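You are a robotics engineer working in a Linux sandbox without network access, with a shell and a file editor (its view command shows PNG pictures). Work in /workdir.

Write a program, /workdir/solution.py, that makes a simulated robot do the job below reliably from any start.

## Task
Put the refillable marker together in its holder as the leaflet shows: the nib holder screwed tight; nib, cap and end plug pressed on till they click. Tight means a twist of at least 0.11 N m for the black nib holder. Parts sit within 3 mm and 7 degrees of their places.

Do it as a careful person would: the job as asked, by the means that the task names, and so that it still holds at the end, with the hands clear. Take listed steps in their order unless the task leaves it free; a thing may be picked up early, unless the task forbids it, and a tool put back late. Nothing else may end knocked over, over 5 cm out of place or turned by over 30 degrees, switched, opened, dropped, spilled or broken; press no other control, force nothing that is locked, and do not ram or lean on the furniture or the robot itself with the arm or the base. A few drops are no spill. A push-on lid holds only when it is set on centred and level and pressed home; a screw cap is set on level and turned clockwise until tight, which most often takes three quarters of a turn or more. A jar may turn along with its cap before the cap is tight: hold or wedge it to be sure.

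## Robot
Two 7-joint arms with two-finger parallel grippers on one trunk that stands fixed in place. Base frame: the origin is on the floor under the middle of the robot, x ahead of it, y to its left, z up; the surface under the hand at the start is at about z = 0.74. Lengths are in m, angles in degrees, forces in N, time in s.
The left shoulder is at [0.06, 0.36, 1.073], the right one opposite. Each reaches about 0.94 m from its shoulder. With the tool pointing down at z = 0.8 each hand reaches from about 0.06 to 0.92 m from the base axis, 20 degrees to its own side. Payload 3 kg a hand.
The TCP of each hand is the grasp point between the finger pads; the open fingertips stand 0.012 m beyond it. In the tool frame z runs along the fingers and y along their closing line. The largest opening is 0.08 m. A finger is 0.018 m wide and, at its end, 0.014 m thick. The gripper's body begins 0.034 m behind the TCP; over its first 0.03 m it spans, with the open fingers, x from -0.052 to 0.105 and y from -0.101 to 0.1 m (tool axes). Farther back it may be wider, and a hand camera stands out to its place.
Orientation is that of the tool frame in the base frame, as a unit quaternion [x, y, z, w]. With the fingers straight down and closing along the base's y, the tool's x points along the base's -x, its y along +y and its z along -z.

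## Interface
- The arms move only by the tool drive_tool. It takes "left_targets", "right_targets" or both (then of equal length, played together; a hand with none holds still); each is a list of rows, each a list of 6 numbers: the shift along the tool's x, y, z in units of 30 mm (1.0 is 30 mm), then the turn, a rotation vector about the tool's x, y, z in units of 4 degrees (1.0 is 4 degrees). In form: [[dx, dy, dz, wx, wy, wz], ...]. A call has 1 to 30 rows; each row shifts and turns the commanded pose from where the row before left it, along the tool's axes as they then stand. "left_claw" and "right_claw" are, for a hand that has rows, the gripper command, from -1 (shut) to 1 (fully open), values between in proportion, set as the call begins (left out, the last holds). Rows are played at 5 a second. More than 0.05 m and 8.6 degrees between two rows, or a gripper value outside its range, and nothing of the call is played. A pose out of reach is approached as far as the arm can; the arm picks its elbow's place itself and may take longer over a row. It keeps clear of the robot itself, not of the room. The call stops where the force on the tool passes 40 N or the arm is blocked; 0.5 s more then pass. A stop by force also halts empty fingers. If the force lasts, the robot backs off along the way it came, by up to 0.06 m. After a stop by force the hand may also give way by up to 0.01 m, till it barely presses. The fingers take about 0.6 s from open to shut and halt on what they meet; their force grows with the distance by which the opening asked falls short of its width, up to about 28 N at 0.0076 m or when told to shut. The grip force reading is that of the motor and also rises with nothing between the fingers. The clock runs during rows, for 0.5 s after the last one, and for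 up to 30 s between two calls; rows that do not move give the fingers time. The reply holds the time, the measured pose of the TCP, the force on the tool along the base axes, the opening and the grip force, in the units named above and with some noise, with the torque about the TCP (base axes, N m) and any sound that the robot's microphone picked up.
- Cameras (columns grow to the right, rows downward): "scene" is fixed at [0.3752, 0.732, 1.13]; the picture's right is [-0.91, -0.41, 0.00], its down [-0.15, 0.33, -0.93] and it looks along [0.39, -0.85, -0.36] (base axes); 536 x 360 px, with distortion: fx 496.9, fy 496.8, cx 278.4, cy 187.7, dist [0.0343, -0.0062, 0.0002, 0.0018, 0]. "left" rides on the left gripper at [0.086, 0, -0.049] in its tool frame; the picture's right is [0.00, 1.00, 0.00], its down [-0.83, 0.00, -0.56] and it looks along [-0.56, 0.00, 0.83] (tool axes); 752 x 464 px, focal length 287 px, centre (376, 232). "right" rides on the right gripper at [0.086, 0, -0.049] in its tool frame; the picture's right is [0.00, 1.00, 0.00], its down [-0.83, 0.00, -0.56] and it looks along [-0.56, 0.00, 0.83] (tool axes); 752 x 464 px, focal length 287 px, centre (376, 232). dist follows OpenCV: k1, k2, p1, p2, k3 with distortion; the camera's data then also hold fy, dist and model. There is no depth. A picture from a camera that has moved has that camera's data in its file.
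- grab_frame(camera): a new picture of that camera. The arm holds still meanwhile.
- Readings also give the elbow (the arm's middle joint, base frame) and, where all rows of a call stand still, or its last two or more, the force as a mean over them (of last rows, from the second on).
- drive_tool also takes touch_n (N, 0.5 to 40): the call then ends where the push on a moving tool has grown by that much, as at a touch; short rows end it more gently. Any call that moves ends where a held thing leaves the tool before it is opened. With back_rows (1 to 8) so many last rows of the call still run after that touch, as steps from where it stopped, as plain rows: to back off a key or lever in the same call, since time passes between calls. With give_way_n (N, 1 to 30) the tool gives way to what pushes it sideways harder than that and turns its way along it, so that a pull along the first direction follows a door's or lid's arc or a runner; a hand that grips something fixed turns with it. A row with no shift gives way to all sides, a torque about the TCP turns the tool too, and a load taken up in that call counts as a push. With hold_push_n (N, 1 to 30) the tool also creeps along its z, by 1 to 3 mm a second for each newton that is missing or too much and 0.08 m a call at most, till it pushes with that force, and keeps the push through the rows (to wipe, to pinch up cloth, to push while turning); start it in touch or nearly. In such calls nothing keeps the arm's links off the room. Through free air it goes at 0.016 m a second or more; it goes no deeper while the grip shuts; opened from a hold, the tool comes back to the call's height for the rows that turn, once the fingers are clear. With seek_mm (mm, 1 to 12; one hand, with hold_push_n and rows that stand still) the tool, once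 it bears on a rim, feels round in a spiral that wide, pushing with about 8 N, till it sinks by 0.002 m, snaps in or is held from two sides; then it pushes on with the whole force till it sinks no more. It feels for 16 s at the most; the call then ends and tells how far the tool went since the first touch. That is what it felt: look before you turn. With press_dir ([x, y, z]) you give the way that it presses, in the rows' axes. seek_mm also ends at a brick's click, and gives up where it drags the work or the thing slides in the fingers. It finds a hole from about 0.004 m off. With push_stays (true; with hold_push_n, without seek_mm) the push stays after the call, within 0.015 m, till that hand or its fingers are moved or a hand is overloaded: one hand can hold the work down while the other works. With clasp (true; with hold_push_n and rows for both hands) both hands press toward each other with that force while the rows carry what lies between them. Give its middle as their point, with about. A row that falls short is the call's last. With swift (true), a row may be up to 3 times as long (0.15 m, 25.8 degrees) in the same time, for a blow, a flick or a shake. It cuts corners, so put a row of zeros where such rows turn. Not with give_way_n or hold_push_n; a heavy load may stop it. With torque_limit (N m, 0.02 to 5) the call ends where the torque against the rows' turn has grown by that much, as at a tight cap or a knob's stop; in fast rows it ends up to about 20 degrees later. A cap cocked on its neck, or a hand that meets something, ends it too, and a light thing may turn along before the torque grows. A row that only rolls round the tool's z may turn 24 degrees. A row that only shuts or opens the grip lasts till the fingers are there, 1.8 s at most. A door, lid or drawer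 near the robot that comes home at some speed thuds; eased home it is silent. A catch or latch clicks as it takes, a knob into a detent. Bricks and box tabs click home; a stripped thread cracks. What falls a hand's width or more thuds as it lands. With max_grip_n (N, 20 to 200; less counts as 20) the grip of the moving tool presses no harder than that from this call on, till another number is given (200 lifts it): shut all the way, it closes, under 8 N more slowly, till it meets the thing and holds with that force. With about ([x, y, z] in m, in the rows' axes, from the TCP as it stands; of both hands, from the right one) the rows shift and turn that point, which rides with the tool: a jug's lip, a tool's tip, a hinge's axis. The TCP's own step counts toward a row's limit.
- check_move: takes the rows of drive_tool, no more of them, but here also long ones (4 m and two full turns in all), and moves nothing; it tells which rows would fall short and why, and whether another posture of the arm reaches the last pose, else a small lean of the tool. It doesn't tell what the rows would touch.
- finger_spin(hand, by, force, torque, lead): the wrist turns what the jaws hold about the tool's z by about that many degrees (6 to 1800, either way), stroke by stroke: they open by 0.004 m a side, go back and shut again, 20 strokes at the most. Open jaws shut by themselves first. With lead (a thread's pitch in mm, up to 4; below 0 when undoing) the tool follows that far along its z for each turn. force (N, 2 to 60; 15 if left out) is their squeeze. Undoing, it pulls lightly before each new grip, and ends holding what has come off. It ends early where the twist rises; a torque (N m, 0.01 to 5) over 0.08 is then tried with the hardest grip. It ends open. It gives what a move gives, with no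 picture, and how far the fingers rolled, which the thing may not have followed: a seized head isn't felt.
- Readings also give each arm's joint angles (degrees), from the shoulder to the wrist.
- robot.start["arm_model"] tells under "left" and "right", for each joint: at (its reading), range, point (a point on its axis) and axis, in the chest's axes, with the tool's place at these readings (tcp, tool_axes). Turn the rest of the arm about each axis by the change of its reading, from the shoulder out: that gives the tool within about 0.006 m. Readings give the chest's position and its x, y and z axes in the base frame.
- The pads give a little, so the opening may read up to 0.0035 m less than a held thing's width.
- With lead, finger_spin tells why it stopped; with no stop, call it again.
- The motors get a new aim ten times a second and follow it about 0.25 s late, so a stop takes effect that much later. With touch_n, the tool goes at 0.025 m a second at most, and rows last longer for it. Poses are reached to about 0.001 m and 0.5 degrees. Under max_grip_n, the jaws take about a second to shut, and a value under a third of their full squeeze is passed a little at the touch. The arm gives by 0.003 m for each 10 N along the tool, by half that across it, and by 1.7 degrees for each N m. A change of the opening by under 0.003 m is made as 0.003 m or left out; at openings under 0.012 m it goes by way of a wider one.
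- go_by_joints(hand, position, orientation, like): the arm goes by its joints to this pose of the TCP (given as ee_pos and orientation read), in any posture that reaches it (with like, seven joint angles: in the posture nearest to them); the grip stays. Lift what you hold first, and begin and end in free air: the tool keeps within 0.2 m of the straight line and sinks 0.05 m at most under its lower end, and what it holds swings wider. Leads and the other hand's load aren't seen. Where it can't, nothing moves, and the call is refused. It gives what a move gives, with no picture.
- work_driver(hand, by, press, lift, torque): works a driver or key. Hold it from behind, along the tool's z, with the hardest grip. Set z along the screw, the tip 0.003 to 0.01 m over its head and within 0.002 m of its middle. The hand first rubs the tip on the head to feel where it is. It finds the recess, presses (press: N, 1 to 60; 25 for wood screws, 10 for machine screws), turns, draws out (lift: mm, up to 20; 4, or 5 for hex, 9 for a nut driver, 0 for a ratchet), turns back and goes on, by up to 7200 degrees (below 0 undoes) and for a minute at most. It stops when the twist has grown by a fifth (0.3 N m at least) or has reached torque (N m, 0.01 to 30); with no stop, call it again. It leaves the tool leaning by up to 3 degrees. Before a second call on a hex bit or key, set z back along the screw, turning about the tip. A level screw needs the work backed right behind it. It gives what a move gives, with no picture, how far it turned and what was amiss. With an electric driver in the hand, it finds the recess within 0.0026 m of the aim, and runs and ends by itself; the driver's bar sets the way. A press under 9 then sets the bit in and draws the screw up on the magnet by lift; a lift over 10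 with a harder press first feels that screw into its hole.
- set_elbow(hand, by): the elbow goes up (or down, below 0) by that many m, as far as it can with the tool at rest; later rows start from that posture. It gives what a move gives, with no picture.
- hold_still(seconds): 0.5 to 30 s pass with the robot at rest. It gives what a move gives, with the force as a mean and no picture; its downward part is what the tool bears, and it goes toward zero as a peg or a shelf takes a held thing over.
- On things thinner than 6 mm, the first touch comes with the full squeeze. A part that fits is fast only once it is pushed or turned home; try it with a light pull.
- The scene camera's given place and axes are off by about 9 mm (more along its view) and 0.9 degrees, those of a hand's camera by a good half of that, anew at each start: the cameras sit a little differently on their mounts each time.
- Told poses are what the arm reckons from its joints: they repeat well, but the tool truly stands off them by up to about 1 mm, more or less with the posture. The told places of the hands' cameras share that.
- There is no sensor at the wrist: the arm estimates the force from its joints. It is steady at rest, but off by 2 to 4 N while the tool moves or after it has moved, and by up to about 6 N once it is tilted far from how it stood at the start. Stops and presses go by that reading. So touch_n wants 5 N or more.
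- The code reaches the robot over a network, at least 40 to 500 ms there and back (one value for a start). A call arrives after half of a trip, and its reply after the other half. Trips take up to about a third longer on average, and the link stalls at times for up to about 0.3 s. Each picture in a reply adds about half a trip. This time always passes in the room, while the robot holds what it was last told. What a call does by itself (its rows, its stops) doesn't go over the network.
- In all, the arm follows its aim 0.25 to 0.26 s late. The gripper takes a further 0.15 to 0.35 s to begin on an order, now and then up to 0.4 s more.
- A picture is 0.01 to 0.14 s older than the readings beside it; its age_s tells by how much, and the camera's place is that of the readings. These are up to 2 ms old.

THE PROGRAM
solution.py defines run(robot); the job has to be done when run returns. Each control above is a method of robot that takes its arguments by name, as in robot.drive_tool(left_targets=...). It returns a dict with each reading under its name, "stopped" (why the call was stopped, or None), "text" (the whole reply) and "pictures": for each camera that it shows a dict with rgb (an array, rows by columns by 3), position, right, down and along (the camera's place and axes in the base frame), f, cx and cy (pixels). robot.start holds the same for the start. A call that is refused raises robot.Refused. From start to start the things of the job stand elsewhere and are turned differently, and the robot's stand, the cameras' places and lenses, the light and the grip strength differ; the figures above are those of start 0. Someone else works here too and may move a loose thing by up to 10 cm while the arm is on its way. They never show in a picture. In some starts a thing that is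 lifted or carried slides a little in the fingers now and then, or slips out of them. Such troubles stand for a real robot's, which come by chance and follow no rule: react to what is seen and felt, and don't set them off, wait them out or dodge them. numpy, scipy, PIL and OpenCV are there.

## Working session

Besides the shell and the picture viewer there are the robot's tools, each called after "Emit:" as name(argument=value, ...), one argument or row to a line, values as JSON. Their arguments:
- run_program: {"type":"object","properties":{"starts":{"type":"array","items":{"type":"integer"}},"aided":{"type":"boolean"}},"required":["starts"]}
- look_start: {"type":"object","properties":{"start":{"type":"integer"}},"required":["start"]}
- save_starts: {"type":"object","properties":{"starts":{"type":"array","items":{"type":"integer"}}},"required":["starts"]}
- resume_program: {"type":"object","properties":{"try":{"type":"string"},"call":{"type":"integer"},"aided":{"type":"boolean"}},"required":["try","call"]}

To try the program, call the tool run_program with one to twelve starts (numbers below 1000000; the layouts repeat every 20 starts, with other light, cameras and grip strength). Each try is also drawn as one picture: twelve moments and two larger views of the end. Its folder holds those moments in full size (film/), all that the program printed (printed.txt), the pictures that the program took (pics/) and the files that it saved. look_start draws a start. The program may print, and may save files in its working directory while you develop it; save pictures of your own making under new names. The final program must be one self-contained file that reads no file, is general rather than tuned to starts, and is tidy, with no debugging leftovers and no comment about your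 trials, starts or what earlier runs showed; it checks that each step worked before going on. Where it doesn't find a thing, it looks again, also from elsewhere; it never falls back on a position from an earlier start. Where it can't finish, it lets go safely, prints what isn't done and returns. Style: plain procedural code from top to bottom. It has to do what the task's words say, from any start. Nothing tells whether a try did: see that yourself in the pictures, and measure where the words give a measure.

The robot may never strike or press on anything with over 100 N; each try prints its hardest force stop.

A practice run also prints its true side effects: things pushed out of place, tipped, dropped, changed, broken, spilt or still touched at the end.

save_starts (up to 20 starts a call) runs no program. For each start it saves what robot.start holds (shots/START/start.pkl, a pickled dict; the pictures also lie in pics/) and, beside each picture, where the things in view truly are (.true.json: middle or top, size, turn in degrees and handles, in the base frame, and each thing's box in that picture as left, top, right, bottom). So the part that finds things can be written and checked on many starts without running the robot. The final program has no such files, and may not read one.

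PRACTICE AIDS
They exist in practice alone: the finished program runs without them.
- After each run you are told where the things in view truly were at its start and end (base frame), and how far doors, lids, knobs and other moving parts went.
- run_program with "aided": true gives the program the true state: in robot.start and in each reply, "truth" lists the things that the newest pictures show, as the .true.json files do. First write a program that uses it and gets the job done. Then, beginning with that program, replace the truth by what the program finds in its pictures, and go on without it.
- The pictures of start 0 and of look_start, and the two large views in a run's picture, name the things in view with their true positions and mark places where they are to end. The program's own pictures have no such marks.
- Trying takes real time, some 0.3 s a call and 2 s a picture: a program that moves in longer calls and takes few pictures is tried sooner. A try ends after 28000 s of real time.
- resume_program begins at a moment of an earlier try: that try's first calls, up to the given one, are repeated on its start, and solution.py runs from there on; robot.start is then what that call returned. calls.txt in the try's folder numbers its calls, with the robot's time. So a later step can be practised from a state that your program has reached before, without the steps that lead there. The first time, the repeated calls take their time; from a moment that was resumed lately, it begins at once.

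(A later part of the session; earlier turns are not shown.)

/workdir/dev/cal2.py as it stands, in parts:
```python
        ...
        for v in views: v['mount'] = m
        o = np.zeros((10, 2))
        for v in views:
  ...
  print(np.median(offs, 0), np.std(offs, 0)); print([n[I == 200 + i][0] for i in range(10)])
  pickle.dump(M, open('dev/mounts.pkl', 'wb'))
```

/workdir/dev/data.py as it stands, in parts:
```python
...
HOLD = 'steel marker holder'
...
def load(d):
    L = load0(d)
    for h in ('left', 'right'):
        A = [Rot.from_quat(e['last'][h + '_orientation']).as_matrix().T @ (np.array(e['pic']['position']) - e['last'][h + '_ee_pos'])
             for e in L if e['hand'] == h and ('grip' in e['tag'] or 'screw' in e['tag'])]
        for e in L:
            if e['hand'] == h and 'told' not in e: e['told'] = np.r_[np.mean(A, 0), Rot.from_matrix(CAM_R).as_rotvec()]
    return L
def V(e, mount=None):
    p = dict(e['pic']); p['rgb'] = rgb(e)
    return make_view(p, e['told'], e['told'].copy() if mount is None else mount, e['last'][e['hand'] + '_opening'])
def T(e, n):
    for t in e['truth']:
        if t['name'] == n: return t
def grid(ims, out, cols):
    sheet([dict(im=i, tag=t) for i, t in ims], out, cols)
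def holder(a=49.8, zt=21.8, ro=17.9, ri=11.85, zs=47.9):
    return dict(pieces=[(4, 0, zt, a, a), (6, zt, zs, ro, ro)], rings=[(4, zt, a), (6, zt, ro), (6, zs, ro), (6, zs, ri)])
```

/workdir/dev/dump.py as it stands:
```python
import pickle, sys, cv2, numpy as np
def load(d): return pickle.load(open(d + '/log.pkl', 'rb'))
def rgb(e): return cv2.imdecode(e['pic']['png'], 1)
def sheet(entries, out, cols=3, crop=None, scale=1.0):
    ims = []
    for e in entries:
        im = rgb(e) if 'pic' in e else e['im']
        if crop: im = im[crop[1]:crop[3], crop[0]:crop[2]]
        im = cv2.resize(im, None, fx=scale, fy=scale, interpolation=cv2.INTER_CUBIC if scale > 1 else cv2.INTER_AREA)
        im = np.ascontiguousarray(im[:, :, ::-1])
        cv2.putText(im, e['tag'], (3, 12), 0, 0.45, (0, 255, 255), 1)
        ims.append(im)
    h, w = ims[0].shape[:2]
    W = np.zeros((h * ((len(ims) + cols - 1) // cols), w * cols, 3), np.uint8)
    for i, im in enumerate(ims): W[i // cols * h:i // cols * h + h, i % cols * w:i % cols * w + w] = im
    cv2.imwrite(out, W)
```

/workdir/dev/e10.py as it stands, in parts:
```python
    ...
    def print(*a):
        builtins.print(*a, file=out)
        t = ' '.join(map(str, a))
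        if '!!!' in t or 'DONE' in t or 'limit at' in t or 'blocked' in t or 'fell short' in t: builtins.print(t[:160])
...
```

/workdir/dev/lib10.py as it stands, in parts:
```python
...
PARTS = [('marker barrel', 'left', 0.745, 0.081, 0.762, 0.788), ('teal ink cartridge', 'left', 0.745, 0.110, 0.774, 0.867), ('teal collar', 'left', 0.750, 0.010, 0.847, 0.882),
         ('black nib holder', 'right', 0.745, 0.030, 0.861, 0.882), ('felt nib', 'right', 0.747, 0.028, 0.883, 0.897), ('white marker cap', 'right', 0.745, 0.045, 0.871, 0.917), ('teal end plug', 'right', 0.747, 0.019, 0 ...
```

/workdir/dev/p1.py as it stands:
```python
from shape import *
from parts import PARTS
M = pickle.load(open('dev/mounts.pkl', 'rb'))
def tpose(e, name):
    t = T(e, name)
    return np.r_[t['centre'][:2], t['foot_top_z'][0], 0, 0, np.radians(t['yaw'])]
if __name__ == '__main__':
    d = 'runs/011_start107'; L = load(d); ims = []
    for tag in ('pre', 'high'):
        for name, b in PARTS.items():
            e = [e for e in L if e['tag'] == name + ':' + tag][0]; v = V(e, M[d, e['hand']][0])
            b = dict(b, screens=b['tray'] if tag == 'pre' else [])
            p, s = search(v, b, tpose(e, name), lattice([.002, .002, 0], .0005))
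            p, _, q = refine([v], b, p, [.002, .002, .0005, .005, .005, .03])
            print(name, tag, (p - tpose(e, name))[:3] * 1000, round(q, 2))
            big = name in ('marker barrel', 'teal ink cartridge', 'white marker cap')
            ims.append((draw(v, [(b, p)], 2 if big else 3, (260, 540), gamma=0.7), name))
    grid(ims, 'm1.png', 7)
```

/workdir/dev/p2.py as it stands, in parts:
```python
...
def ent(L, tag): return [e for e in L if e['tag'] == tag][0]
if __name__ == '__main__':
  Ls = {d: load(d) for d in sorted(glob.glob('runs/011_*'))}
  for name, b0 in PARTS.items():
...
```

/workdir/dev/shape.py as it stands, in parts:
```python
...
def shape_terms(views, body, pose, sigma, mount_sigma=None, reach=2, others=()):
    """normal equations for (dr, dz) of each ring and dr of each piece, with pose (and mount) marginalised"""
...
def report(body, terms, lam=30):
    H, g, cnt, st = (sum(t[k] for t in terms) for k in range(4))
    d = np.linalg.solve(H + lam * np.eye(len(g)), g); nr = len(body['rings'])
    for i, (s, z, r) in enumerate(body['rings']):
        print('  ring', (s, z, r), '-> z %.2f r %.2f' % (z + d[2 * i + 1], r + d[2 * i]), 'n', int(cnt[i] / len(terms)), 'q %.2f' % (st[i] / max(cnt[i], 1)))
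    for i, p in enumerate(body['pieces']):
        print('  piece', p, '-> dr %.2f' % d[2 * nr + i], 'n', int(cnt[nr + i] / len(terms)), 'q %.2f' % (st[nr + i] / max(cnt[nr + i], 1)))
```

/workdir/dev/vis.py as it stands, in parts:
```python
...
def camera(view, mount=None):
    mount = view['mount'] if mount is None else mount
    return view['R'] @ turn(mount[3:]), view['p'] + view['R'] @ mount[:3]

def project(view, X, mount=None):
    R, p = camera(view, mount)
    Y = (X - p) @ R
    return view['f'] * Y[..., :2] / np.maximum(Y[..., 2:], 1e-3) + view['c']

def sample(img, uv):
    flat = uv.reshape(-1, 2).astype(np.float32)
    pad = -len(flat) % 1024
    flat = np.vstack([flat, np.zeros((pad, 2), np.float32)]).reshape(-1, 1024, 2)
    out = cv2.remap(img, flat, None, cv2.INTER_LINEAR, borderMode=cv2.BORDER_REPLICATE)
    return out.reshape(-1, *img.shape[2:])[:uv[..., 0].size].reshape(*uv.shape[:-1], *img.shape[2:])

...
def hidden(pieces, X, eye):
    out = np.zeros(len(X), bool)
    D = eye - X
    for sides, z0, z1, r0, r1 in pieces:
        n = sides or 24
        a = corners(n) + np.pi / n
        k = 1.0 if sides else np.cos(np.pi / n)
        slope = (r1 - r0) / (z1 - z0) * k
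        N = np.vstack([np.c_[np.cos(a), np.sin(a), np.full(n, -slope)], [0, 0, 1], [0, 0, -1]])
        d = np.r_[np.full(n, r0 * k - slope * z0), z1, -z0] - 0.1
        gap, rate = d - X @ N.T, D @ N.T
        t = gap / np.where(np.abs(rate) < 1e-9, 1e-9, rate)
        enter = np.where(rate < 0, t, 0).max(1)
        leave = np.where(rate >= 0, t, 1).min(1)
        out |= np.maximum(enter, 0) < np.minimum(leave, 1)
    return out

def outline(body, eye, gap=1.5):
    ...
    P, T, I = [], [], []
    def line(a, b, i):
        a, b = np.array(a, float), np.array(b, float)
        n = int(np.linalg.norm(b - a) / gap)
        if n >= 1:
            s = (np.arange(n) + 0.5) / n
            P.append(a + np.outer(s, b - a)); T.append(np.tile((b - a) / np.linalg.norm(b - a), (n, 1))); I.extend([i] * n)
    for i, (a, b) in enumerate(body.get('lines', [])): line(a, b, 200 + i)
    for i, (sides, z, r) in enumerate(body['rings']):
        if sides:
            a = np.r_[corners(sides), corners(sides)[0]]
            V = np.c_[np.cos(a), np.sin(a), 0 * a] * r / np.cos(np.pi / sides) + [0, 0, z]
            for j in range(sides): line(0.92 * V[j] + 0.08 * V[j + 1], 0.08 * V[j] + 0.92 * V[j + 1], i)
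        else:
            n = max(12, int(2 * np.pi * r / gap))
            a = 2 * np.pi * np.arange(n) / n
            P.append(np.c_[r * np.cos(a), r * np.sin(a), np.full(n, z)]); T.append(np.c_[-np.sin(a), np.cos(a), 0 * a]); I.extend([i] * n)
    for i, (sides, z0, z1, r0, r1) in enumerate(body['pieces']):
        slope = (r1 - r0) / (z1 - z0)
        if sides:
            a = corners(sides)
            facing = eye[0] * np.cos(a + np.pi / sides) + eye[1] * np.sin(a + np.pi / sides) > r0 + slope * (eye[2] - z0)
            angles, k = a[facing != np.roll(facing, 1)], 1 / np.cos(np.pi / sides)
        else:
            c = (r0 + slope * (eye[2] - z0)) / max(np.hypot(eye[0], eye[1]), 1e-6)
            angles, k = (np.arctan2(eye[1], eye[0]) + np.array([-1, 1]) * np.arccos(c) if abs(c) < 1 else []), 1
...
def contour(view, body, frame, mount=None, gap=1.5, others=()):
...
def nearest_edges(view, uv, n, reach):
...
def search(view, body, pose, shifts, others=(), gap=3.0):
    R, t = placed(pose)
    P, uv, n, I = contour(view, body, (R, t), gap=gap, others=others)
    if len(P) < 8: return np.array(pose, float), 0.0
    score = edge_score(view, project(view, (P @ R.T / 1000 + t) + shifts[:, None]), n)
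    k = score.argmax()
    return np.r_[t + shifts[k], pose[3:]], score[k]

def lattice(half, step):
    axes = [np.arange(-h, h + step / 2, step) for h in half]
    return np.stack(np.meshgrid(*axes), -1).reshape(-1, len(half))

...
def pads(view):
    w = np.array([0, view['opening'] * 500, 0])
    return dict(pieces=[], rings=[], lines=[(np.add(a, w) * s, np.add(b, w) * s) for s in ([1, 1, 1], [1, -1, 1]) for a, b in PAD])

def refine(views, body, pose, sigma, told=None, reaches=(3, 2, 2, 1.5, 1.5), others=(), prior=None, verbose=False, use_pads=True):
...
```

```bash
cd /workdir && cat > dev/p3.py <<'EOF'
from p2 import *
# ring-evidence maps in (r, z) for every part, poses fixed by what is known
Ls = {d: load(d) for d in sorted(glob.glob('runs/011_*'))}
ims = []
for name, b0 in PARTS.items():
    Ht = b0['pieces'][-1][2]
    zs = np.arange(-2, Ht + 2, 0.1) if Ht < 70 else np.arange(Ht - 26, Ht + 2, 0.1)
    rs = np.arange(0, 14, 0.1)
    acc = np.zeros((len(zs), len(rs))); sil = acc.copy(); k = 0
    for d, L in Ls.items():
        for tag in ('grip', 'pre', 'high'):
            e = ent(L, name + ':' + tag); m, hp = M[d, e['hand']]; v = V(e, m)
            if v['R'][2, 2] > -0.999: continue
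            t = tpose(e, name); t[2] += hp[2] - 0.74
            if tag == 'pre': continue
            t[:2] = v['p'][:2]
            eye = camera(v)[1] - t[:3]; a0 = np.arctan2(eye[1], eye[0]); dist = np.hypot(*eye[:2]) * 1000
            if tag == 'high':
                e0 = ent(L, name + ':grip'); t0 = tpose(e0, name); v0 = V(e0, m)
                t[2] = v['p'][2] + t0[2] + hp[2] - 0.74 - v0['p'][2]
            Z, Rr = np.meshgrid(zs, rs, indexing='ij')
            for sg in (-1, 1):
                a = a0 + sg * np.arccos(Rr / dist)
                def at(dr): return sample(v['img'], project(v, t[:3] + np.stack([(Rr + dr) * np.cos(a), (Rr + dr) * np.sin(a), Z], -1) / 1000))
                sil += np.minimum(np.linalg.norm(at(0.15) - at(-0.15), axis=-1), 15)
            k += 1
    im = cv2.resize(np.clip(sil / k / 30 * 255, 0, 255).astype(np.uint8)[::-1], None, fx=1.8, fy=1.8)
    im = cv2.cvtColor(im, cv2.COLOR_GRAY2RGB)
    for r in range(0, 14, 2): cv2.putText(im, str(r), (int(r * 18), 30), 0, 0.4, (255, 255, 0)); im[32:38, int(r * 18)] = (255, 255, 0)
    for z in range(int(zs[0]), int(zs[-1]), 2):
        y = int((zs[-1] - z) * 18); cv2.putText(im, str(z), (0, y), 0, 0.4, (255, 255, 0)); im[min(y, len(im) - 1), 20:30] = (255, 255, 0)
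    im = cv2.copyMakeBorder(im, 0, max(0, 830 - len(im)), 0, 2, 0)[:830]
    ims.append((im, name))
    g = sil / k
    print(name, [(round(z, 0), round(rs[20 + g[i, 20:].argmax()], 1)) for i, z in enumerate(zs) if i % 30 == 0])
grid(ims, 'm1.png', 7)
EOF
python dev/p3.py | sed 's/np.float64//g'
```

```text
marker barrel [((79.0), (10.5)), ((82.0), (10.2)), ((85.0), (10.1)), ((88.0), (9.2)), ((91.0), (9.0)), ((94.0), (7.9)), ((97.0), (8.1)), ((100.0), (8.0)), ((103.0), (8.2)), ((106.0), (5.8))]
teal ink cartridge [((82.0), (5.2)), ((85.0), (5.3)), ((88.0), (5.3)), ((91.0), (5.6)), ((94.0), (5.5)), ((97.0), (5.0)), ((100.0), (5.1)), ((103.0), (5.2)), ((106.0), (5.1)), ((109.0), (5.0))]
teal collar [((-2.0), (12.0)), ((1.0), (11.7)), ((4.0), (9.4)), ((7.0), (10.4))]
black nib holder [((-2.0), (10.9)), ((1.0), (11.7)), ((4.0), (11.7)), ((7.0), (11.7)), ((10.0), (11.6)), ((13.0), (11.9)), ((16.0), (11.6)), ((19.0), (9.1)), ((22.0), (10.6)), ((25.0), (9.5)), ((28.0), (9.1)), ((31.0), (9.0)), ((34.0), (9.1)), ((37.0), (9.2)), ((40.0), (6.8)), ((43.0), (6.8))]
felt nib [((-2.0), (8.7)), ((1.0), (2.7)), ((4.0), (3.6)), ((7.0), (3.0)), ((10.0), (3.9)), ((13.0), (4.2)), ((16.0), (3.5)), ((19.0), (5.3)), ((22.0), (3.2)), ((25.0), (3.3)), ((28.0), (3.1)), ((31.0), (2.8)), ((34.0), (2.0))]
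white marker cap [((-2.0), (11.8)), ((1.0), (12.1)), ((4.0), (12.1)), ((7.0), (11.9)), ((10.0), (12.1)), ((13.0), (12.0)), ((16.0), (12.1)), ((19.0), (12.1)), ((22.0), (12.1)), ((25.0), (12.0)), ((28.0), (11.9)), ((31.0), (11.8)), ((34.0), (10.0)), ((37.0), (10.2)), ((40.0), (10.3)), ((43.0), (10.3)), ((46.0), (10.3)), ((49.0), (10.5)), ((52.0), (12.1)), ((55.0), (12.1)), ((58.0), (11.9)), ((61.0), (11.8))]
teal end plug [((-2.0), (5.5)), ((1.0), (8.4)), ((4.0), (10.3)), ((7.0), (10.9)), ((10.0), (10.6)), ((13.0), (10.6))]
```

View /workdir/m1.png

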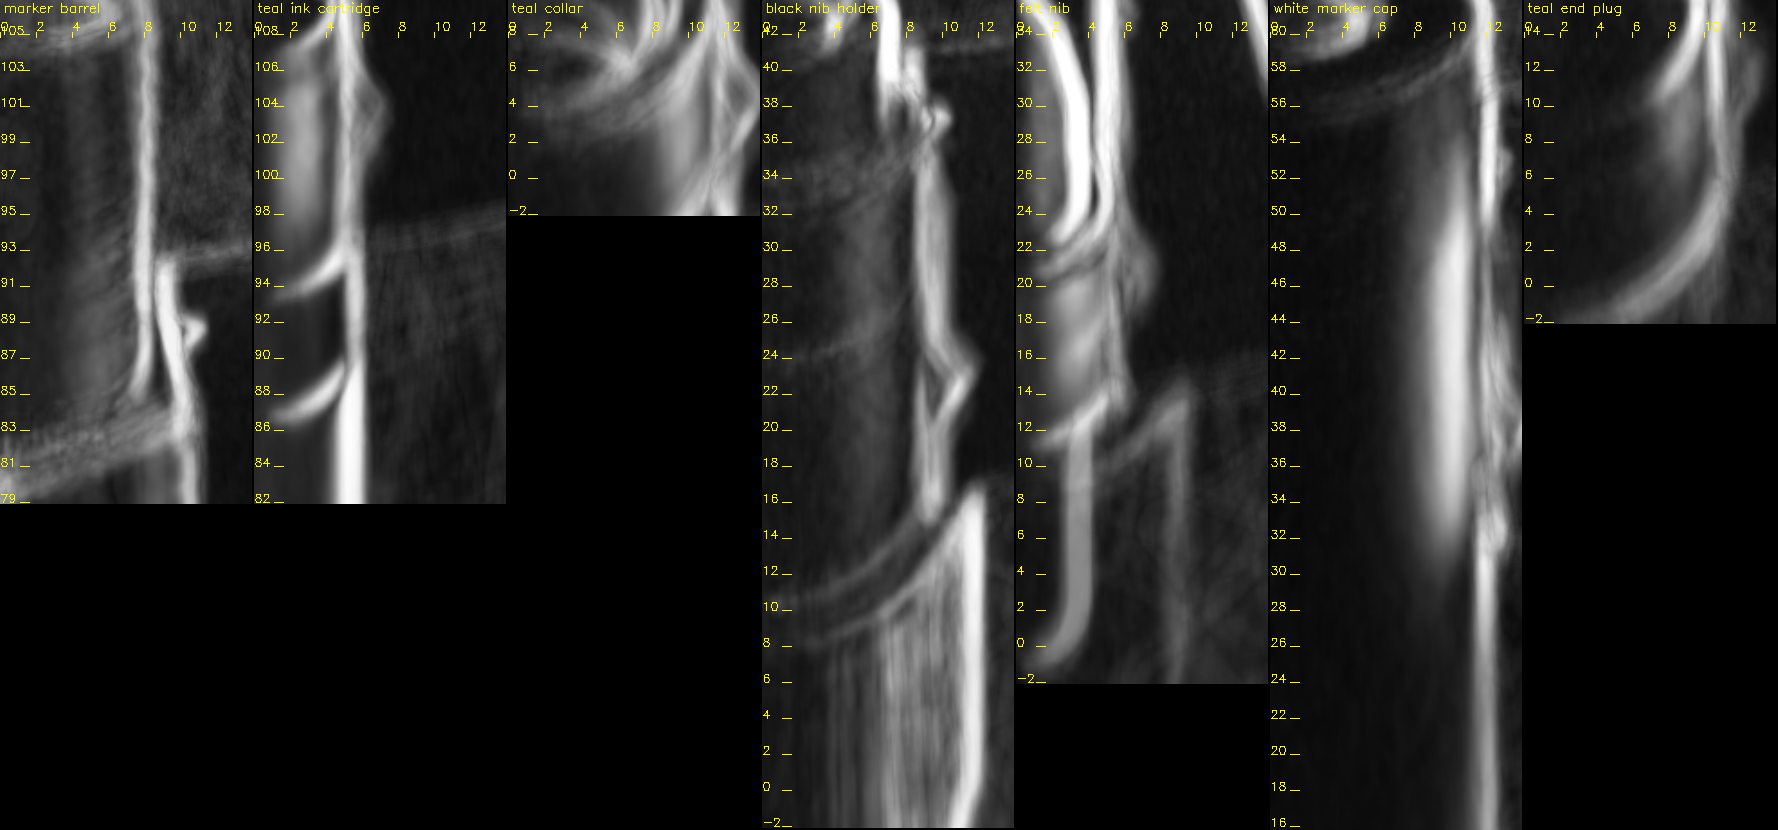

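```bash
cd /workdir && python - <<'EOF'
s=open('dev/vis.py').read()
s=s.replace("for i, (sides, z, r) in enumerate(body['rings']):","for i, (sides, z, r, half) in enumerate(body['rings']):")
s=s.replace("""            a = 2 * np.pi * np.arange(n) / n
            P.append""","""            a = 2 * np.pi * np.arange(n) / n
            a = a[half * (eye[0] * np.cos(a) + eye[1] * np.sin(a)) <= 0]; n = len(a)
            P.append""")
s=s.replace("d = np.r_[np.full(n, r0 * k - slope * z0), z1, -z0] - 0.1","d = np.r_[np.full(n, r0 * k - slope * z0) - 0.3, z1 - 0.8, -z0 - 0.5]")
open('dev/vis.py','w').write(s)
s=open('dev/shape.py').read()
s=s.replace("for i, (s, z, r) in","for i, (s, z, r, hf) in").replace("(s, z, r), '->","(s, z, r, hf), '->")
s+='''
def update(body, terms, lam=100):
    H, g, cnt, st = (sum(t[k] for t in terms) for k in range(4))
    d = np.linalg.solve(H + lam * np.eye(len(g)), g); nr = len(body['rings'])
    f = lambda x: round(float(x), 2)
    body['rings'] = [(s, f(z + d[2 * i + 1]), f(r + d[2 * i]), hf) for i, (s, z, r, hf) in enumerate(body['rings'])]
    body['pieces'] = [(s, z0, z1, f(r0 + d[2 * nr + i]), f(r1 + d[2 * nr + i])) for i, (s, z0, z1, r0, r1) in enumerate(body['pieces'])]
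    return (st / np.maximum(cnt, 1)).round(2)
'''
open('dev/shape.py','w').write(s)
s=open('dev/data.py').read()
s=s.replace("rings=[(4, zt, a), (6, zt, ro), (6, zs, ro), (6, zs, ri)]","rings=[(4, zt, a, 0), (6, zt, ro, 0), (6, zs, ro, 0), (6, zs, ri, 0)]")
open('dev/data.py','w').write(s)
EOF
cat > dev/parts.py <<'EOF'
PARTS = {
 'marker barrel': dict(pieces=[(6, 0, 85, 10, 10), (0, 85, 105, 8, 8)], rings=[(6, 0, 10, 0), (6, 85, 10, 0), (0, 104.8, 7.8, 1), (0, 104.5, 6, 1), (0, 104.8, 6.2, -1)], tray=[(6, 0, 20, 15, 15)]),
 'teal ink cartridge': dict(pieces=[(0, 0, 108, 5.3, 5.3)], rings=[(0, 0.5, 5.3, 0), (0, 11, 5.5, 0), (0, 17, 5.5, 0), (0, 90.5, 5.5, 0), (0, 96.5, 5.5, 0), (0, 107.5, 5.0, 1)], tray=[(0, 0, 20, 10, 10)]),
 'teal collar': dict(pieces=[(0, 0, 8, 11.7, 11.7)], rings=[(0, 0.3, 11.7, 0), (0, 7.8, 11.5, 1), (0, 7.6, 8.6, -1)], tray=[]),
 'black nib holder': dict(pieces=[(0, 0, 16, 11.7, 11.7), (0, 16, 36, 9.2, 9.2), (0, 36, 42, 6.9, 6.9)], rings=[(0, 0, 11.7, 0), (0, 15.8, 11.6, 1), (0, 35.8, 9.0, 1), (0, 41.8, 6.8, 1)], tray=[]),
 'felt nib': dict(pieces=[(0, 0, 14, 3.4, 3.4), (0, 14, 22, 5.7, 5.7), (0, 22, 28, 3.5, 3.5), (0, 28, 34, 3.5, 1.2)], rings=[(0, 0.3, 3.4, 0), (0, 14, 5.7, 0), (0, 22, 5.6, 1), (0, 22, 3.5, 0)], tray=[(0, 0, 14, 9, 9)]),
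 'white marker cap': dict(pieces=[(0, 0, 60, 12, 12)], rings=[(0, 0, 12, 0), (0, 59.8, 11.8, 0), (0, 59.5, 5.3, -1), (0, 59.3, 5, 1)], tray=[]),
 'teal end plug': dict(pieces=[(0, 0, 6, 4.8, 4.8), (0, 6, 14, 10.8, 10.8)], rings=[(0, 6, 10.8, 0), (0, 13.5, 10.4, 1)], tray=[]),
}
EOF
cat > dev/p4.py <<'EOF'
from p2 import *
Ls = {d: load(d) for d in sorted(glob.glob('runs/011_*'))}
for name, b0 in PARTS.items():
  data = []
  for d, L in Ls.items():
      es = [ent(L, name + ':' + t) for t in ('above', 'pre')]; m, hp = M[d, es[0]['hand']]
      t0 = tpose(es[0], name); t0[2] += hp[2] - 0.74
      t0c = t0.copy(); t0c[:2] += hp[:2] - T(es[0], HOLD)['centre'][:2] if T(es[0], HOLD) else 0
      for e in es: data.append(('tray', V(e, m), t0))
      for tag in ('grip', 'high'):
          e = ent(L, name + ':' + tag); v = V(e, m); t1 = tpose(e, name); t1[2] += hp[2] - 0.74
          if v['R'][2, 2] < -0.999: t1[:2] = v['p'][:2] - v['R'][:2, 2] * (t1[2] - v['p'][2]); t1[3:5] = v['R'][1, 2], -v['R'][0, 2]; data.append((tag, v, t1))
      e = ent(L, name + ':rel'); t1 = tpose(e, name); t1[2] += hp[2] - 0.74
      if name != 'teal ink cartridge': data.append(('rel', V(e, m), t1))
  for it in range(4):
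    terms = []; E = {}
    for kind, v, t in data:
        b = dict(b0, screens=b0['tray'] if kind in ('tray', 'grip') else [(0, -20, 13.9, 7, 7)] if kind == 'rel' and name == 'felt nib' else [(6, 0, 26, 18, 18)] if kind == 'rel' and name == 'marker barrel' else [(0, -40, 5.9, 12, 12)] if kind == 'rel' and name == 'teal end plug' else [])
        hand = kind in ('grip', 'high')
        p, s = search(v, b, t, lattice([0, 0, 0.002] if hand else [.002, .002, 0], .00025))
        sg = [0, 0.0001, .002, .003, .003, .03] if hand else [.002, .002, 0, .003, .003, .03]
        p, _, q = refine([v], b, p, sg, reaches=(3, 2, 1.5))
        terms.append(shape_terms([v], b, p, sg)); E.setdefault(kind, []).append(np.r_[v['R'].T @ (p - t)[:3] * 1000, q])
    qs = update(b0, terms)
  print(repr(name) + ':', b0, qs)
  for k in E: print('    ', k, np.median(E[k], 0), np.std(E[k], 0))
EOF
python dev/p4.py
```

```text
'marker barrel': {'pieces': [(6, 0, 85, 10.06, 10.06), (0, 85, 105, 8.09, 8.09)], 'rings': [(6, 0.15, 9.76, 0), (6, 85.57, 9.8, 0), (0, 105.38, 7.93, 1), (0, 104.91, 6.05, 1), (0, 105.31, 6.05, -1)], 'tray': [(6, 0, 20, 15, 15)]} [0.35 0.69 0.68 0.82 0.72 0.77 0.73]
     tray [-0.58  0.06  0.    0.81] [0.73 0.62 0.01 0.07]
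     grip [-0.   -0.   -1.08  0.72] [0.01 0.02 0.38 0.09]
     high [-0.    0.01 -1.35  0.66] [0.01 0.03 0.5  0.15]
     rel [-0.87 -0.01 -0.    0.81] [0.9  0.62 0.01 0.07]
'teal ink cartridge': {'pieces': [(0, 0, 108, 5.37, 5.37)], 'rings': [(0, 0.55, 5.2, 0), (0, 11.13, 5.38, 0), (0, 17.14, 5.19, 0), (0, 90.5, 5.73, 0), (0, 96.62, 5.44, 0), (0, 107.81, 5.12, 1)], 'tray': [(0, 0, 20, 10, 10)]} [0.58 0.63 0.58 0.83 0.85 0.67 0.73]
     tray [-0.98 -0.13 -0.    0.8 ] [0.68 0.63 0.02 0.08]
     grip [-0.   -0.01 -1.26  0.79] [0.   0.02 0.29 0.15]
     high [-0.01 -0.01 -1.37  0.76] [0.01 0.02 0.5  0.17]
'teal collar': {'pieces': [(0, 0, 8, 11.68, 11.68)], 'rings': [(0, 0.46, 11.7, 0), (0, 7.93, 11.66, 1), (0, 7.62, 8.39, -1)], 'tray': []} [0.75 0.74 0.72 0.76]
     tray [-1.46  0.06  0.    0.83] [0.78 0.61 0.02 0.22]
     grip [-0.    0.01 -1.81  0.76] [0.01 0.02 0.44 0.07]
     high [-0.    0.   -1.78  0.78] [0.01 0.01 0.32 0.16]
     rel [-1.07  0.24  0.    0.78] [0.6  0.82 0.01 0.07]
'black nib holder': {'pieces': [(0, 0, 16, 11.68, 11.68), (0, 16, 36, 8.98, 8.98), (0, 36, 42, 7.04, 7.04)], 'rings': [(0, 0.52, 11.68, 0), (0, 16.11, 11.4, 1), (0, 36.0, 8.83, 1), (0, 41.97, 6.91, 1)], 'tray': []} [0.92 0.61 0.65 0.81 0.89 0.66 0.66]
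     tray [-0.93  0.13  0.    0.8 ] [0.65 0.35 0.06 0.08]
     grip [ 0.   -0.01 -1.28  0.71] [0.   0.03 0.54 0.04]
     high [ 0.    0.   -1.24  0.74] [0.02 0.02 0.61 0.09]
     rel [-0.72 -0.06  0.    0.85] [0.56 0.58 0.07 0.07]
'felt nib': {'pieces': [(0, 0, 14, 3.45, 3.45), (0, 14, 22, 5.74, 5.74), (0, 22, 28, 3.45, 3.45), (0, 28, 34, 3.65, 1.35)], 'rings': [(0, 0.48, 3.37, 0), (0, 13.88, 5.75, 0), (0, 22.25, 5.59, 1), (0, 22.06, 3.59, 0)], 'tray': [(0, 0, 14, 9, 9)]} [0.88 0.7  0.44 0.5  0.93 0.41 0.65 0.62]
     tray [-0.97 -0.04  0.    0.48] [0.78 0.36 0.12 0.07]
     grip [-0.   -0.   -1.83  0.64] [0.01 0.01 0.49 0.05]
     high [ 0.   -0.   -2.28  0.71] [0.01 0.01 0.55 0.06]
     rel [-0.63 -0.46  0.    0.62] [0.51 0.8  0.06 0.04]
'white marker cap': {'pieces': [(0, 0, 60, 12.11, 12.11)], 'rings': [(0, 0.41, 12.21, 0), (0, 60.2, 11.95, 0), (0, 59.87, 5.08, -1), (0, 59.44, 4.98, 1)], 'tray': []} [0.63 0.58 0.69 0.84 0.73]
     tray [-0.75 -0.06  0.    0.76] [0.9  0.31 0.11 0.13]
     grip [ 0.   -0.01 -1.25  0.68] [0.01 0.03 0.41 0.16]
     high [-0.01  0.01 -1.27  0.63] [0.01 0.02 0.48 0.14]
     rel [-1.49  0.02  0.    0.66] [0.59 0.56 0.12 0.1 ]
'teal end plug': {'pieces': [(0, 0, 6, 4.8, 4.8), (0, 6, 14, 10.87, 10.87)], 'rings': [(0, 5.97, 10.92, 0), (0, 14.02, 10.45, 1)], 'tray': []} [0.81 0.68 0.12 0.7 ]
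     tray [-0.22 -0.07 -0.    0.8 ] [0.68 0.35 0.08 0.12]
     grip [-0.    0.   -0.54  0.71] [0.   0.01 0.59 0.07]
     high [-0.   -0.   -0.86  0.79] [0.01 0.   0.65 0.06]
     rel [ 0.05  0.03 -0.    0.67] [0.6  0.62 0.08 0.08]
```

```bash
cd /workdir && cat > dev/p5.py <<'EOF'
from p2 import *
O = {}
for d in sorted(glob.glob('runs/011_*')):
    for e in load(d):
        w = round(e['last'][e['hand'] + '_opening'], 3)
        if w > 0.045:
            v = V(e, M[d, e['hand']][0])
            P, uv, n, I = contour(v, pads(v), (v['R'], v['p']), gap=0.75); off, wt = nearest_edges(v, uv, n, 2)
            O.setdefault(w, []).append([np.median(off[I == 200 + i]) for i in range(10)])
for w in O: print(w, len(O[w]), np.median(O[w], 0), np.std(O[w], 0))
EOF
python dev/p5.py
```

```text
0.08 120 [-0.13  0.06 -0.14  0.08  0.13 -0.14  0.   -0.08 -0.35 -0.01] [0.39 0.18 0.26 0.38 0.31 0.32 0.17 0.19 0.54 0.39]
0.052 235 [-0.08 -0.06 -0.44  0.17  0.26  0.02  0.1   0.35 -0.39 -0.08] [0.35 0.3  0.24 0.32 0.33 0.38 0.23 0.22 0.43 0.36]
0.051 17 [-0.15 -0.37 -0.61  0.42  0.01 -0.14  0.13  0.5  -0.39 -0.11] [0.38 0.21 0.33 0.27 0.23 0.43 0.23 0.21 0.37 0.33]
```

```bash
cd /workdir && python - <<'EOF'
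import re, numpy as np
s=open('dev/vis.py').read()
PAD=eval(re.search(r"PAD = (.*)\n",s).group(1))
PAD=[tuple(tuple(round(float(v),1) for v in np.add(p,(0.5,0,0.9))) for p in l) for l in PAD]
s=re.sub(r"PAD = .*\n","PAD = %r\n"%PAD,s); print(PAD)
open('dev/vis.py','w').write(s)
s=open('dev/cal2.py').read()
s=s.replace("        o = np.zeros((10, 2))","        terms.append(shape_terms(views, b, pose, [.05, .05, .001, 0, 0, .3], [0, 0, 0, .01, .01, .01]))\n        o = np.zeros((10, 2))").replace("  pickle.dump(M","  report(B, terms); print(np.mean([M[k][1][2] for k in M]) * 1000)\n  pickle.dump(M")
open('dev/cal2.py','w').write(s)
EOF
python dev/cal2.py pads | cut -c1-90 | tail -12; python dev/p4.py
```

```text
[((8.3, 1.6, 9.8), (8.3, 8.1, 9.8)), ((9.7, 9.2, -6.1), (9.7, 9.2, 5.9)), ((-7.4, 7.4, -7.0), (7.6, 7.4, -7.0)), ((-6.8, 1.0, -6.7), (-6.8, 7.0, -6.7)), ((-8.4, 0.3, -6.6), (-8.4, 0.3, -1.6))]
t111 r [ 1.03 -0.53 -0.75] -0.7 [ 10.95  -1.   -11.86] q 0.81 [-0.8  0.1 -0.2 -0.3  0.  -0
rt37 l [ 0.11  1.55 -1.34] 0.4 [-2.41  3.51  1.3 ] q 0.91 [ 0.3  0.1  0.   0.1  0.3 -0.2 -
rt37 r [-1.06  0.3  -1.05] -0.0 [ 6.37  6.73 -9.37] q 0.91 [-0.1  0.  -0.3  0.   0.3 -0.1 
[-0.16  0.04 -0.12  0.04  0.02 -0.06  0.01 -0.1  -0.28  0.03] [0.36 0.14 0.22 0.26 0.23 0.
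[array([ 0., -1.]), array([-0.92,  0.39]), array([-0.91, -0.41]), array([ 0., -1.]), array
  ring (4, 21.8, 49.8, 0) -> z 21.60 r 49.84 n 975 q 0.93
  ring (6, 21.8, 17.9, 0) -> z 21.97 r 17.90 n 153 q 0.80
  ring (6, 47.9, 17.9, 0) -> z 47.78 r 17.88 n 289 q 0.84
  ring (6, 47.9, 11.85, 0) -> z 48.06 r 11.80 n 164 q 0.72
  piece (4, 0, 21.8, 49.8, 49.8) -> dr -0.01 n 122 q 0.53
  piece (6, 21.8, 47.9, 17.9, 17.9) -> dr 0.02 n 170 q 0.87
739.0835809405735
'marker barrel': {'pieces': [(6, 0, 85, 10.08, 10.08), (0, 85, 105, 8.12, 8.12)], 'rings': [(6, 0.08, 9.87, 0), (6, 85.55, 9.82, 0), (0, 105.36, 7.92, 1), (0, 104.84, 6.05, 1), (0, 105.39, 6.12, -1)], 'tray': [(6, 0, 20, 15, 15)]} [0.4  0.69 0.67 0.84 0.8  0.79 0.76]
     tray [-0.09  0.08  0.    0.83] [0.83 0.61 0.01 0.06]
     grip [-0.   -0.   -0.96  0.71] [0.01 0.02 0.58 0.09]
     high [-0.    0.01 -1.05  0.69] [0.01 0.03 0.6  0.14]
     rel [-0.44  0.08 -0.    0.83] [0.76 0.61 0.01 0.07]
'teal ink cartridge': {'pieces': [(0, 0, 108, 5.38, 5.38)], 'rings': [(0, 0.55, 5.2, 0), (0, 11.09, 5.43, 0), (0, 17.14, 5.21, 0), (0, 90.46, 5.75, 0), (0, 96.58, 5.45, 0), (0, 107.83, 5.12, 1)], 'tray': [(0, 0, 20, 10, 10)]} [0.61 0.66 0.64 0.84 0.86 0.69 0.74]
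     tray [-0.61 -0.07 -0.    0.82] [0.63 0.63 0.02 0.09]
     grip [-0.   -0.02 -0.9   0.79] [0.   0.02 0.28 0.14]
     high [-0.01 -0.01 -1.03  0.77] [0.01 0.02 0.57 0.17]
'teal collar': {'pieces': [(0, 0, 8, 11.7, 11.7)], 'rings': [(0, 0.45, 11.7, 0), (0, 8.09, 11.61, 1), (0, 7.65, 8.4, -1)], 'tray': []} [0.73 0.82 0.78 0.75]
     tray [-1.07  0.1   0.    0.86] [0.86 0.6  0.02 0.19]
     grip [-0.    0.01 -1.44  0.77] [0.   0.02 0.37 0.08]
     high [ 0.    0.   -1.44  0.82] [0.01 0.01 0.41 0.13]
     rel [-0.68  0.25  0.    0.81] [0.55 0.81 0.   0.07]
'black nib holder': {'pieces': [(0, 0, 16, 11.72, 11.72), (0, 16, 36, 9.0, 9.0), (0, 36, 42, 7.07, 7.07)], 'rings': [(0, 0.21, 11.71, 0), (0, 15.99, 11.37, 1), (0, 35.89, 8.78, 1), (0, 41.87, 6.88, 1)], 'tray': []} [0.94 0.61 0.65 0.8  0.9  0.67 0.71]
     tray [-0.7   0.12  0.    0.83] [0.61 0.35 0.05 0.09]
     grip [ 0.   -0.   -0.98  0.71] [0.   0.04 0.59 0.05]
     high [-0.    0.   -1.07  0.75] [0.02 0.02 0.63 0.07]
     rel [-0.54 -0.07  0.    0.86] [0.58 0.59 0.06 0.07]
'felt nib': {'pieces': [(0, 0, 14, 3.47, 3.47), (0, 14, 22, 5.74, 5.74), (0, 22, 28, 3.5, 3.5), (0, 28, 34, 3.68, 1.38)], 'rings': [(0, 0.45, 3.4, 0), (0, 13.87, 5.78, 0), (0, 22.27, 5.58, 1), (0, 22.07, 3.58, 0)], 'tray': [(0, 0, 14, 9, 9)]} [0.89 0.71 0.46 0.51 0.92 0.4  0.67 0.67]
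     tray [-0.5  -0.06 -0.    0.54] [0.71 0.44 0.11 0.06]
     grip [-0.   -0.01 -1.44  0.66] [0.01 0.01 0.48 0.06]
     high [ 0.   -0.   -1.78  0.69] [0.01 0.01 0.58 0.07]
     rel [-0.12 -0.39  0.    0.61] [0.51 0.65 0.03 0.05]
'white marker cap': {'pieces': [(0, 0, 60, 12.14, 12.14)], 'rings': [(0, 0.37, 12.24, 0), (0, 60.13, 11.93, 0), (0, 59.72, 5.12, -1), (0, 59.3, 4.98, 1)], 'tray': []} [0.67 0.6  0.7  0.85 0.75]
     tray [-0.43 -0.05  0.    0.77] [0.85 0.3  0.12 0.11]
     grip [-0.   -0.01 -0.97  0.7 ] [0.   0.03 0.43 0.14]
     high [-0.01  0.01 -1.05  0.65] [0.01 0.02 0.49 0.11]
     rel [-0.82  0.05  0.    0.71] [0.56 0.54 0.1  0.09]
'teal end plug': {'pieces': [(0, 0, 6, 4.8, 4.8), (0, 6, 14, 10.9, 10.9)], 'rings': [(0, 5.83, 10.94, 0), (0, 14.06, 10.34, 1)], 'tray': []} [0.81 0.7  0.15 0.74]
     tray [ 0.19 -0.06  0.    0.85] [0.61 0.35 0.09 0.12]
     grip [-0.    0.   -0.16  0.75] [0.   0.01 0.62 0.11]
     high [-0.   -0.   -0.47  0.8 ] [0.   0.01 0.65 0.06]
     rel [ 0.49  0.04 -0.    0.7 ] [0.56 0.58 0.08 0.08]
```

```bash
cd /workdir && cat > dev/p6.py <<'EOF'
from p2 import *
for fs in (1.0, 1.003, 1.006, 0.997):
  B = holder(); 
  for it in range(2):
    terms = []; qs = []; zs = []
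    for d in sorted(glob.glob('runs/011_*')):
      L = load(d)
      for h in ('left', 'right'):
        es = [e for e in L if e['hand'] == h and e['tag'].startswith(('cal', 'survey'))]
        b = dict(B, screens=[(0, 22, 115, 12, 12), (0, 115, 142, 8, 8)] if h == 'right' else [])
        m, pose = M[d, h]; views = [V(e, m) for e in es]
        for v in views: v['f'] *= fs
        pose, m, q = refine(views, b, pose, [.05, .05, 0.002, 0, 0, .3], es[0]['told'], reaches=(2, 1.5))
        for v in views: v['mount'] = m
        qs.append(q); zs.append(pose[2] * 1000)
        terms.append(shape_terms(views, b, pose, [.05, .05, .002, 0, 0, .3], [0, 0, 0, .01, .01, .01]))
    update(B, terms, 10)
  print(fs, B, np.mean(qs), np.mean(zs), np.std(zs))
EOF
python dev/p6.py
```

```text
1.0 {'pieces': [(4, 0, 21.8, 49.78, 49.78), (6, 21.8, 47.9, 17.93, 17.93)], 'rings': [(4, 21.5, 49.86, 0), (6, 22.11, 17.93, 0), (6, 47.71, 17.87, 0), (6, 48.14, 11.78, 0)]} 0.879866398870945 739.0653100686918 0.4858728330738088
1.003 {'pieces': [(4, 0, 21.8, 49.76, 49.76), (6, 21.8, 47.9, 17.92, 17.92)], 'rings': [(4, 21.49, 49.84, 0), (6, 22.14, 17.91, 0), (6, 47.71, 17.87, 0), (6, 48.17, 11.77, 0)]} 0.8831436062852541 738.9202291361283 0.4935693902129189
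1.006 {'pieces': [(4, 0, 21.8, 49.75, 49.75), (6, 21.8, 47.9, 17.91, 17.91)], 'rings': [(4, 21.48, 49.82, 0), (6, 22.17, 17.9, 0), (6, 47.71, 17.87, 0), (6, 48.22, 11.77, 0)]} 0.8818839018543562 738.7893602058757 0.4965890362471101
0.997 {'pieces': [(4, 0, 21.8, 49.79, 49.79), (6, 21.8, 47.9, 17.94, 17.94)], 'rings': [(4, 21.52, 49.87, 0), (6, 22.07, 17.94, 0), (6, 47.71, 17.88, 0), (6, 48.1, 11.79, 0)]} 0.8726874639590582 739.2165259081921 0.47991040261756074
```

```bash
cd /workdir && cat > dev/col.py <<'EOF'
from p2 import *
S = {}
def add(k, v, X):
    uv = project(v, np.array(X))
    if 2 < uv[0] < 750 and 2 < uv[1] < 325:
        c = cv2.GaussianBlur(v['rgb'], (0, 0), 0.7)[int(uv[1] + .5), int(uv[0] + .5)].astype(float) + 5
        S.setdefault(k, []).append([np.log(c[0] / c[1]), np.log(c[1] / c[2]), c.mean() - 5])
for d in sorted(glob.glob('runs/011_*')):
    L = load(d)
    for e in L:
        if not (e['tag'].startswith(('survey', 'cal')) or e['tag'].endswith('above')): continue
        v = V(e, M[d, e['hand']][0])
        for t in e['truth']:
            n = t['name']; c = np.array(t['centre']); z0, z1 = t['foot_top_z']; u = camera(v)[1] - c; u[2] = 0; u /= np.linalg.norm(u)
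            if n == HOLD:
                add('brass', v, np.r_[c[:2] + u[:2] * 0.015, 0.788]); add('brass side', v, np.r_[c[:2] + u[:2] * 0.019, 0.775]); add('steel', v, np.r_[c[:2] + u[:2] * 0.04, 0.762]); add('table', v, np.r_[c[:2] + [-0.1, 0], 0.74])
            elif 'tray' in n: add('wood', v, np.r_[c[:2] + [-0.01, 0.02 * ('barrel' in n)], 0.745])
            elif z0 < 0.752:
                if 'collar' in n: add(n, v, np.r_[c[:2] + u[:2] * 0.0105, z1])
                elif 'felt' in n: add(n, v, np.r_[c[:2], z0 + 0.028])
                elif 'plug' in n: add(n, v, np.r_[c[:2], z1])
                else: add(n, v, c + u * t['size'][0] / 2)
                if 'barrel' in n: add('socket', v, np.r_[c[:2] + u[:2] * 0.016, 0.755])
for k, a in S.items(): print('%-20s' % k, len(a), *[np.percentile(np.array(a)[:, i], [2, 10, 50, 90, 98]) for i in range(3)])
EOF
python dev/col.py; python - <<'EOF'
import sys; sys.path.insert(0,'/workdir/dev')
from data import *
import os; os.chdir('/workdir')
ims=[]
for d in sorted(glob.glob('runs/011_*')):
    L=load(d); e=[e for e in L if e['tag']=='survey'][0]; ims.append((cv2.resize(rgb(e)[:330],None,fx=.6,fy=.6,interpolation=cv2.INTER_AREA),d[-4:]))
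grid(ims,'m1.png',4)
EOF
```

```text
brass                146 [0.19 0.24 0.28 0.34 0.38] [0.79 1.   1.27 1.5  1.69] [ 43.67  61.83  90.   127.5  163.47]
brass side           158 [0.16 0.21 0.27 0.35 0.4 ] [0.39 0.55 0.96 1.54 1.7 ] [ 40.85  49.47  66.83  99.2  123.49]
steel                162 [-0.    0.01  0.05  0.1   0.12] [-0.02  0.01  0.07  0.13  0.18] [106.87 129.47 172.67 235.77 254.26]
table                93 [-0.09 -0.08 -0.05  0.01  0.03] [0.01 0.06 0.1  0.15 0.16] [ 91.88 100.67 126.33 149.2  162.33]
marker barrel        44 [0.02 0.09 0.14 0.17 0.18] [0.16 0.19 0.26 0.32 0.34] [ 88.59 107.07 132.5  161.5  173.95]
socket               45 [0.19 0.3  0.36 0.4  0.43] [0.43 0.5  0.64 0.75 0.78] [ 60.28  62.93  79.33  93.07 105.49]
teal ink cartridge   63 [-1.14 -1.08 -0.75 -0.52 -0.47] [0.07 0.1  0.17 0.22 0.24] [ 54.49  56.47  71.    92.47 103.79]
teal collar          62 [-1.41 -1.21 -0.55 -0.35 -0.31] [-0.01  0.03  0.08  0.15  0.2 ] [ 58.29  72.4  110.67 150.5  159.78]
black nib holder     112 [0.02 0.05 0.12 0.2  0.25] [0.02 0.07 0.19 0.28 0.35] [14.74 19.7  29.67 40.87 53.16]
felt nib             103 [-1.14 -1.06 -0.88 -0.68 -0.63] [0.   0.04 0.09 0.16 0.22] [ 35.43  46.67  77.33  99.93 111.6 ]
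white marker cap     103 [0.04 0.05 0.09 0.13 0.16] [0.08 0.1  0.17 0.21 0.26] [108.71 119.8  159.67 196.27 213.79]
teal end plug        113 [-1.33 -1.27 -1.1  -0.81 -0.56] [-0.01  0.04  0.08  0.14  0.18] [ 53.48  61.73 104.33 134.93 144.93]
wood                 251 [0.   0.02 0.14 0.19 0.23] [0.14 0.19 0.29 0.36 0.39] [119.   139.33 191.   230.   242.67]
marker leaflet       99 [-0.1  -0.05  0.04  0.09  0.12] [0.01 0.05 0.09 0.15 0.18] [ 93.64 106.6  185.   233.4  247.37]
```

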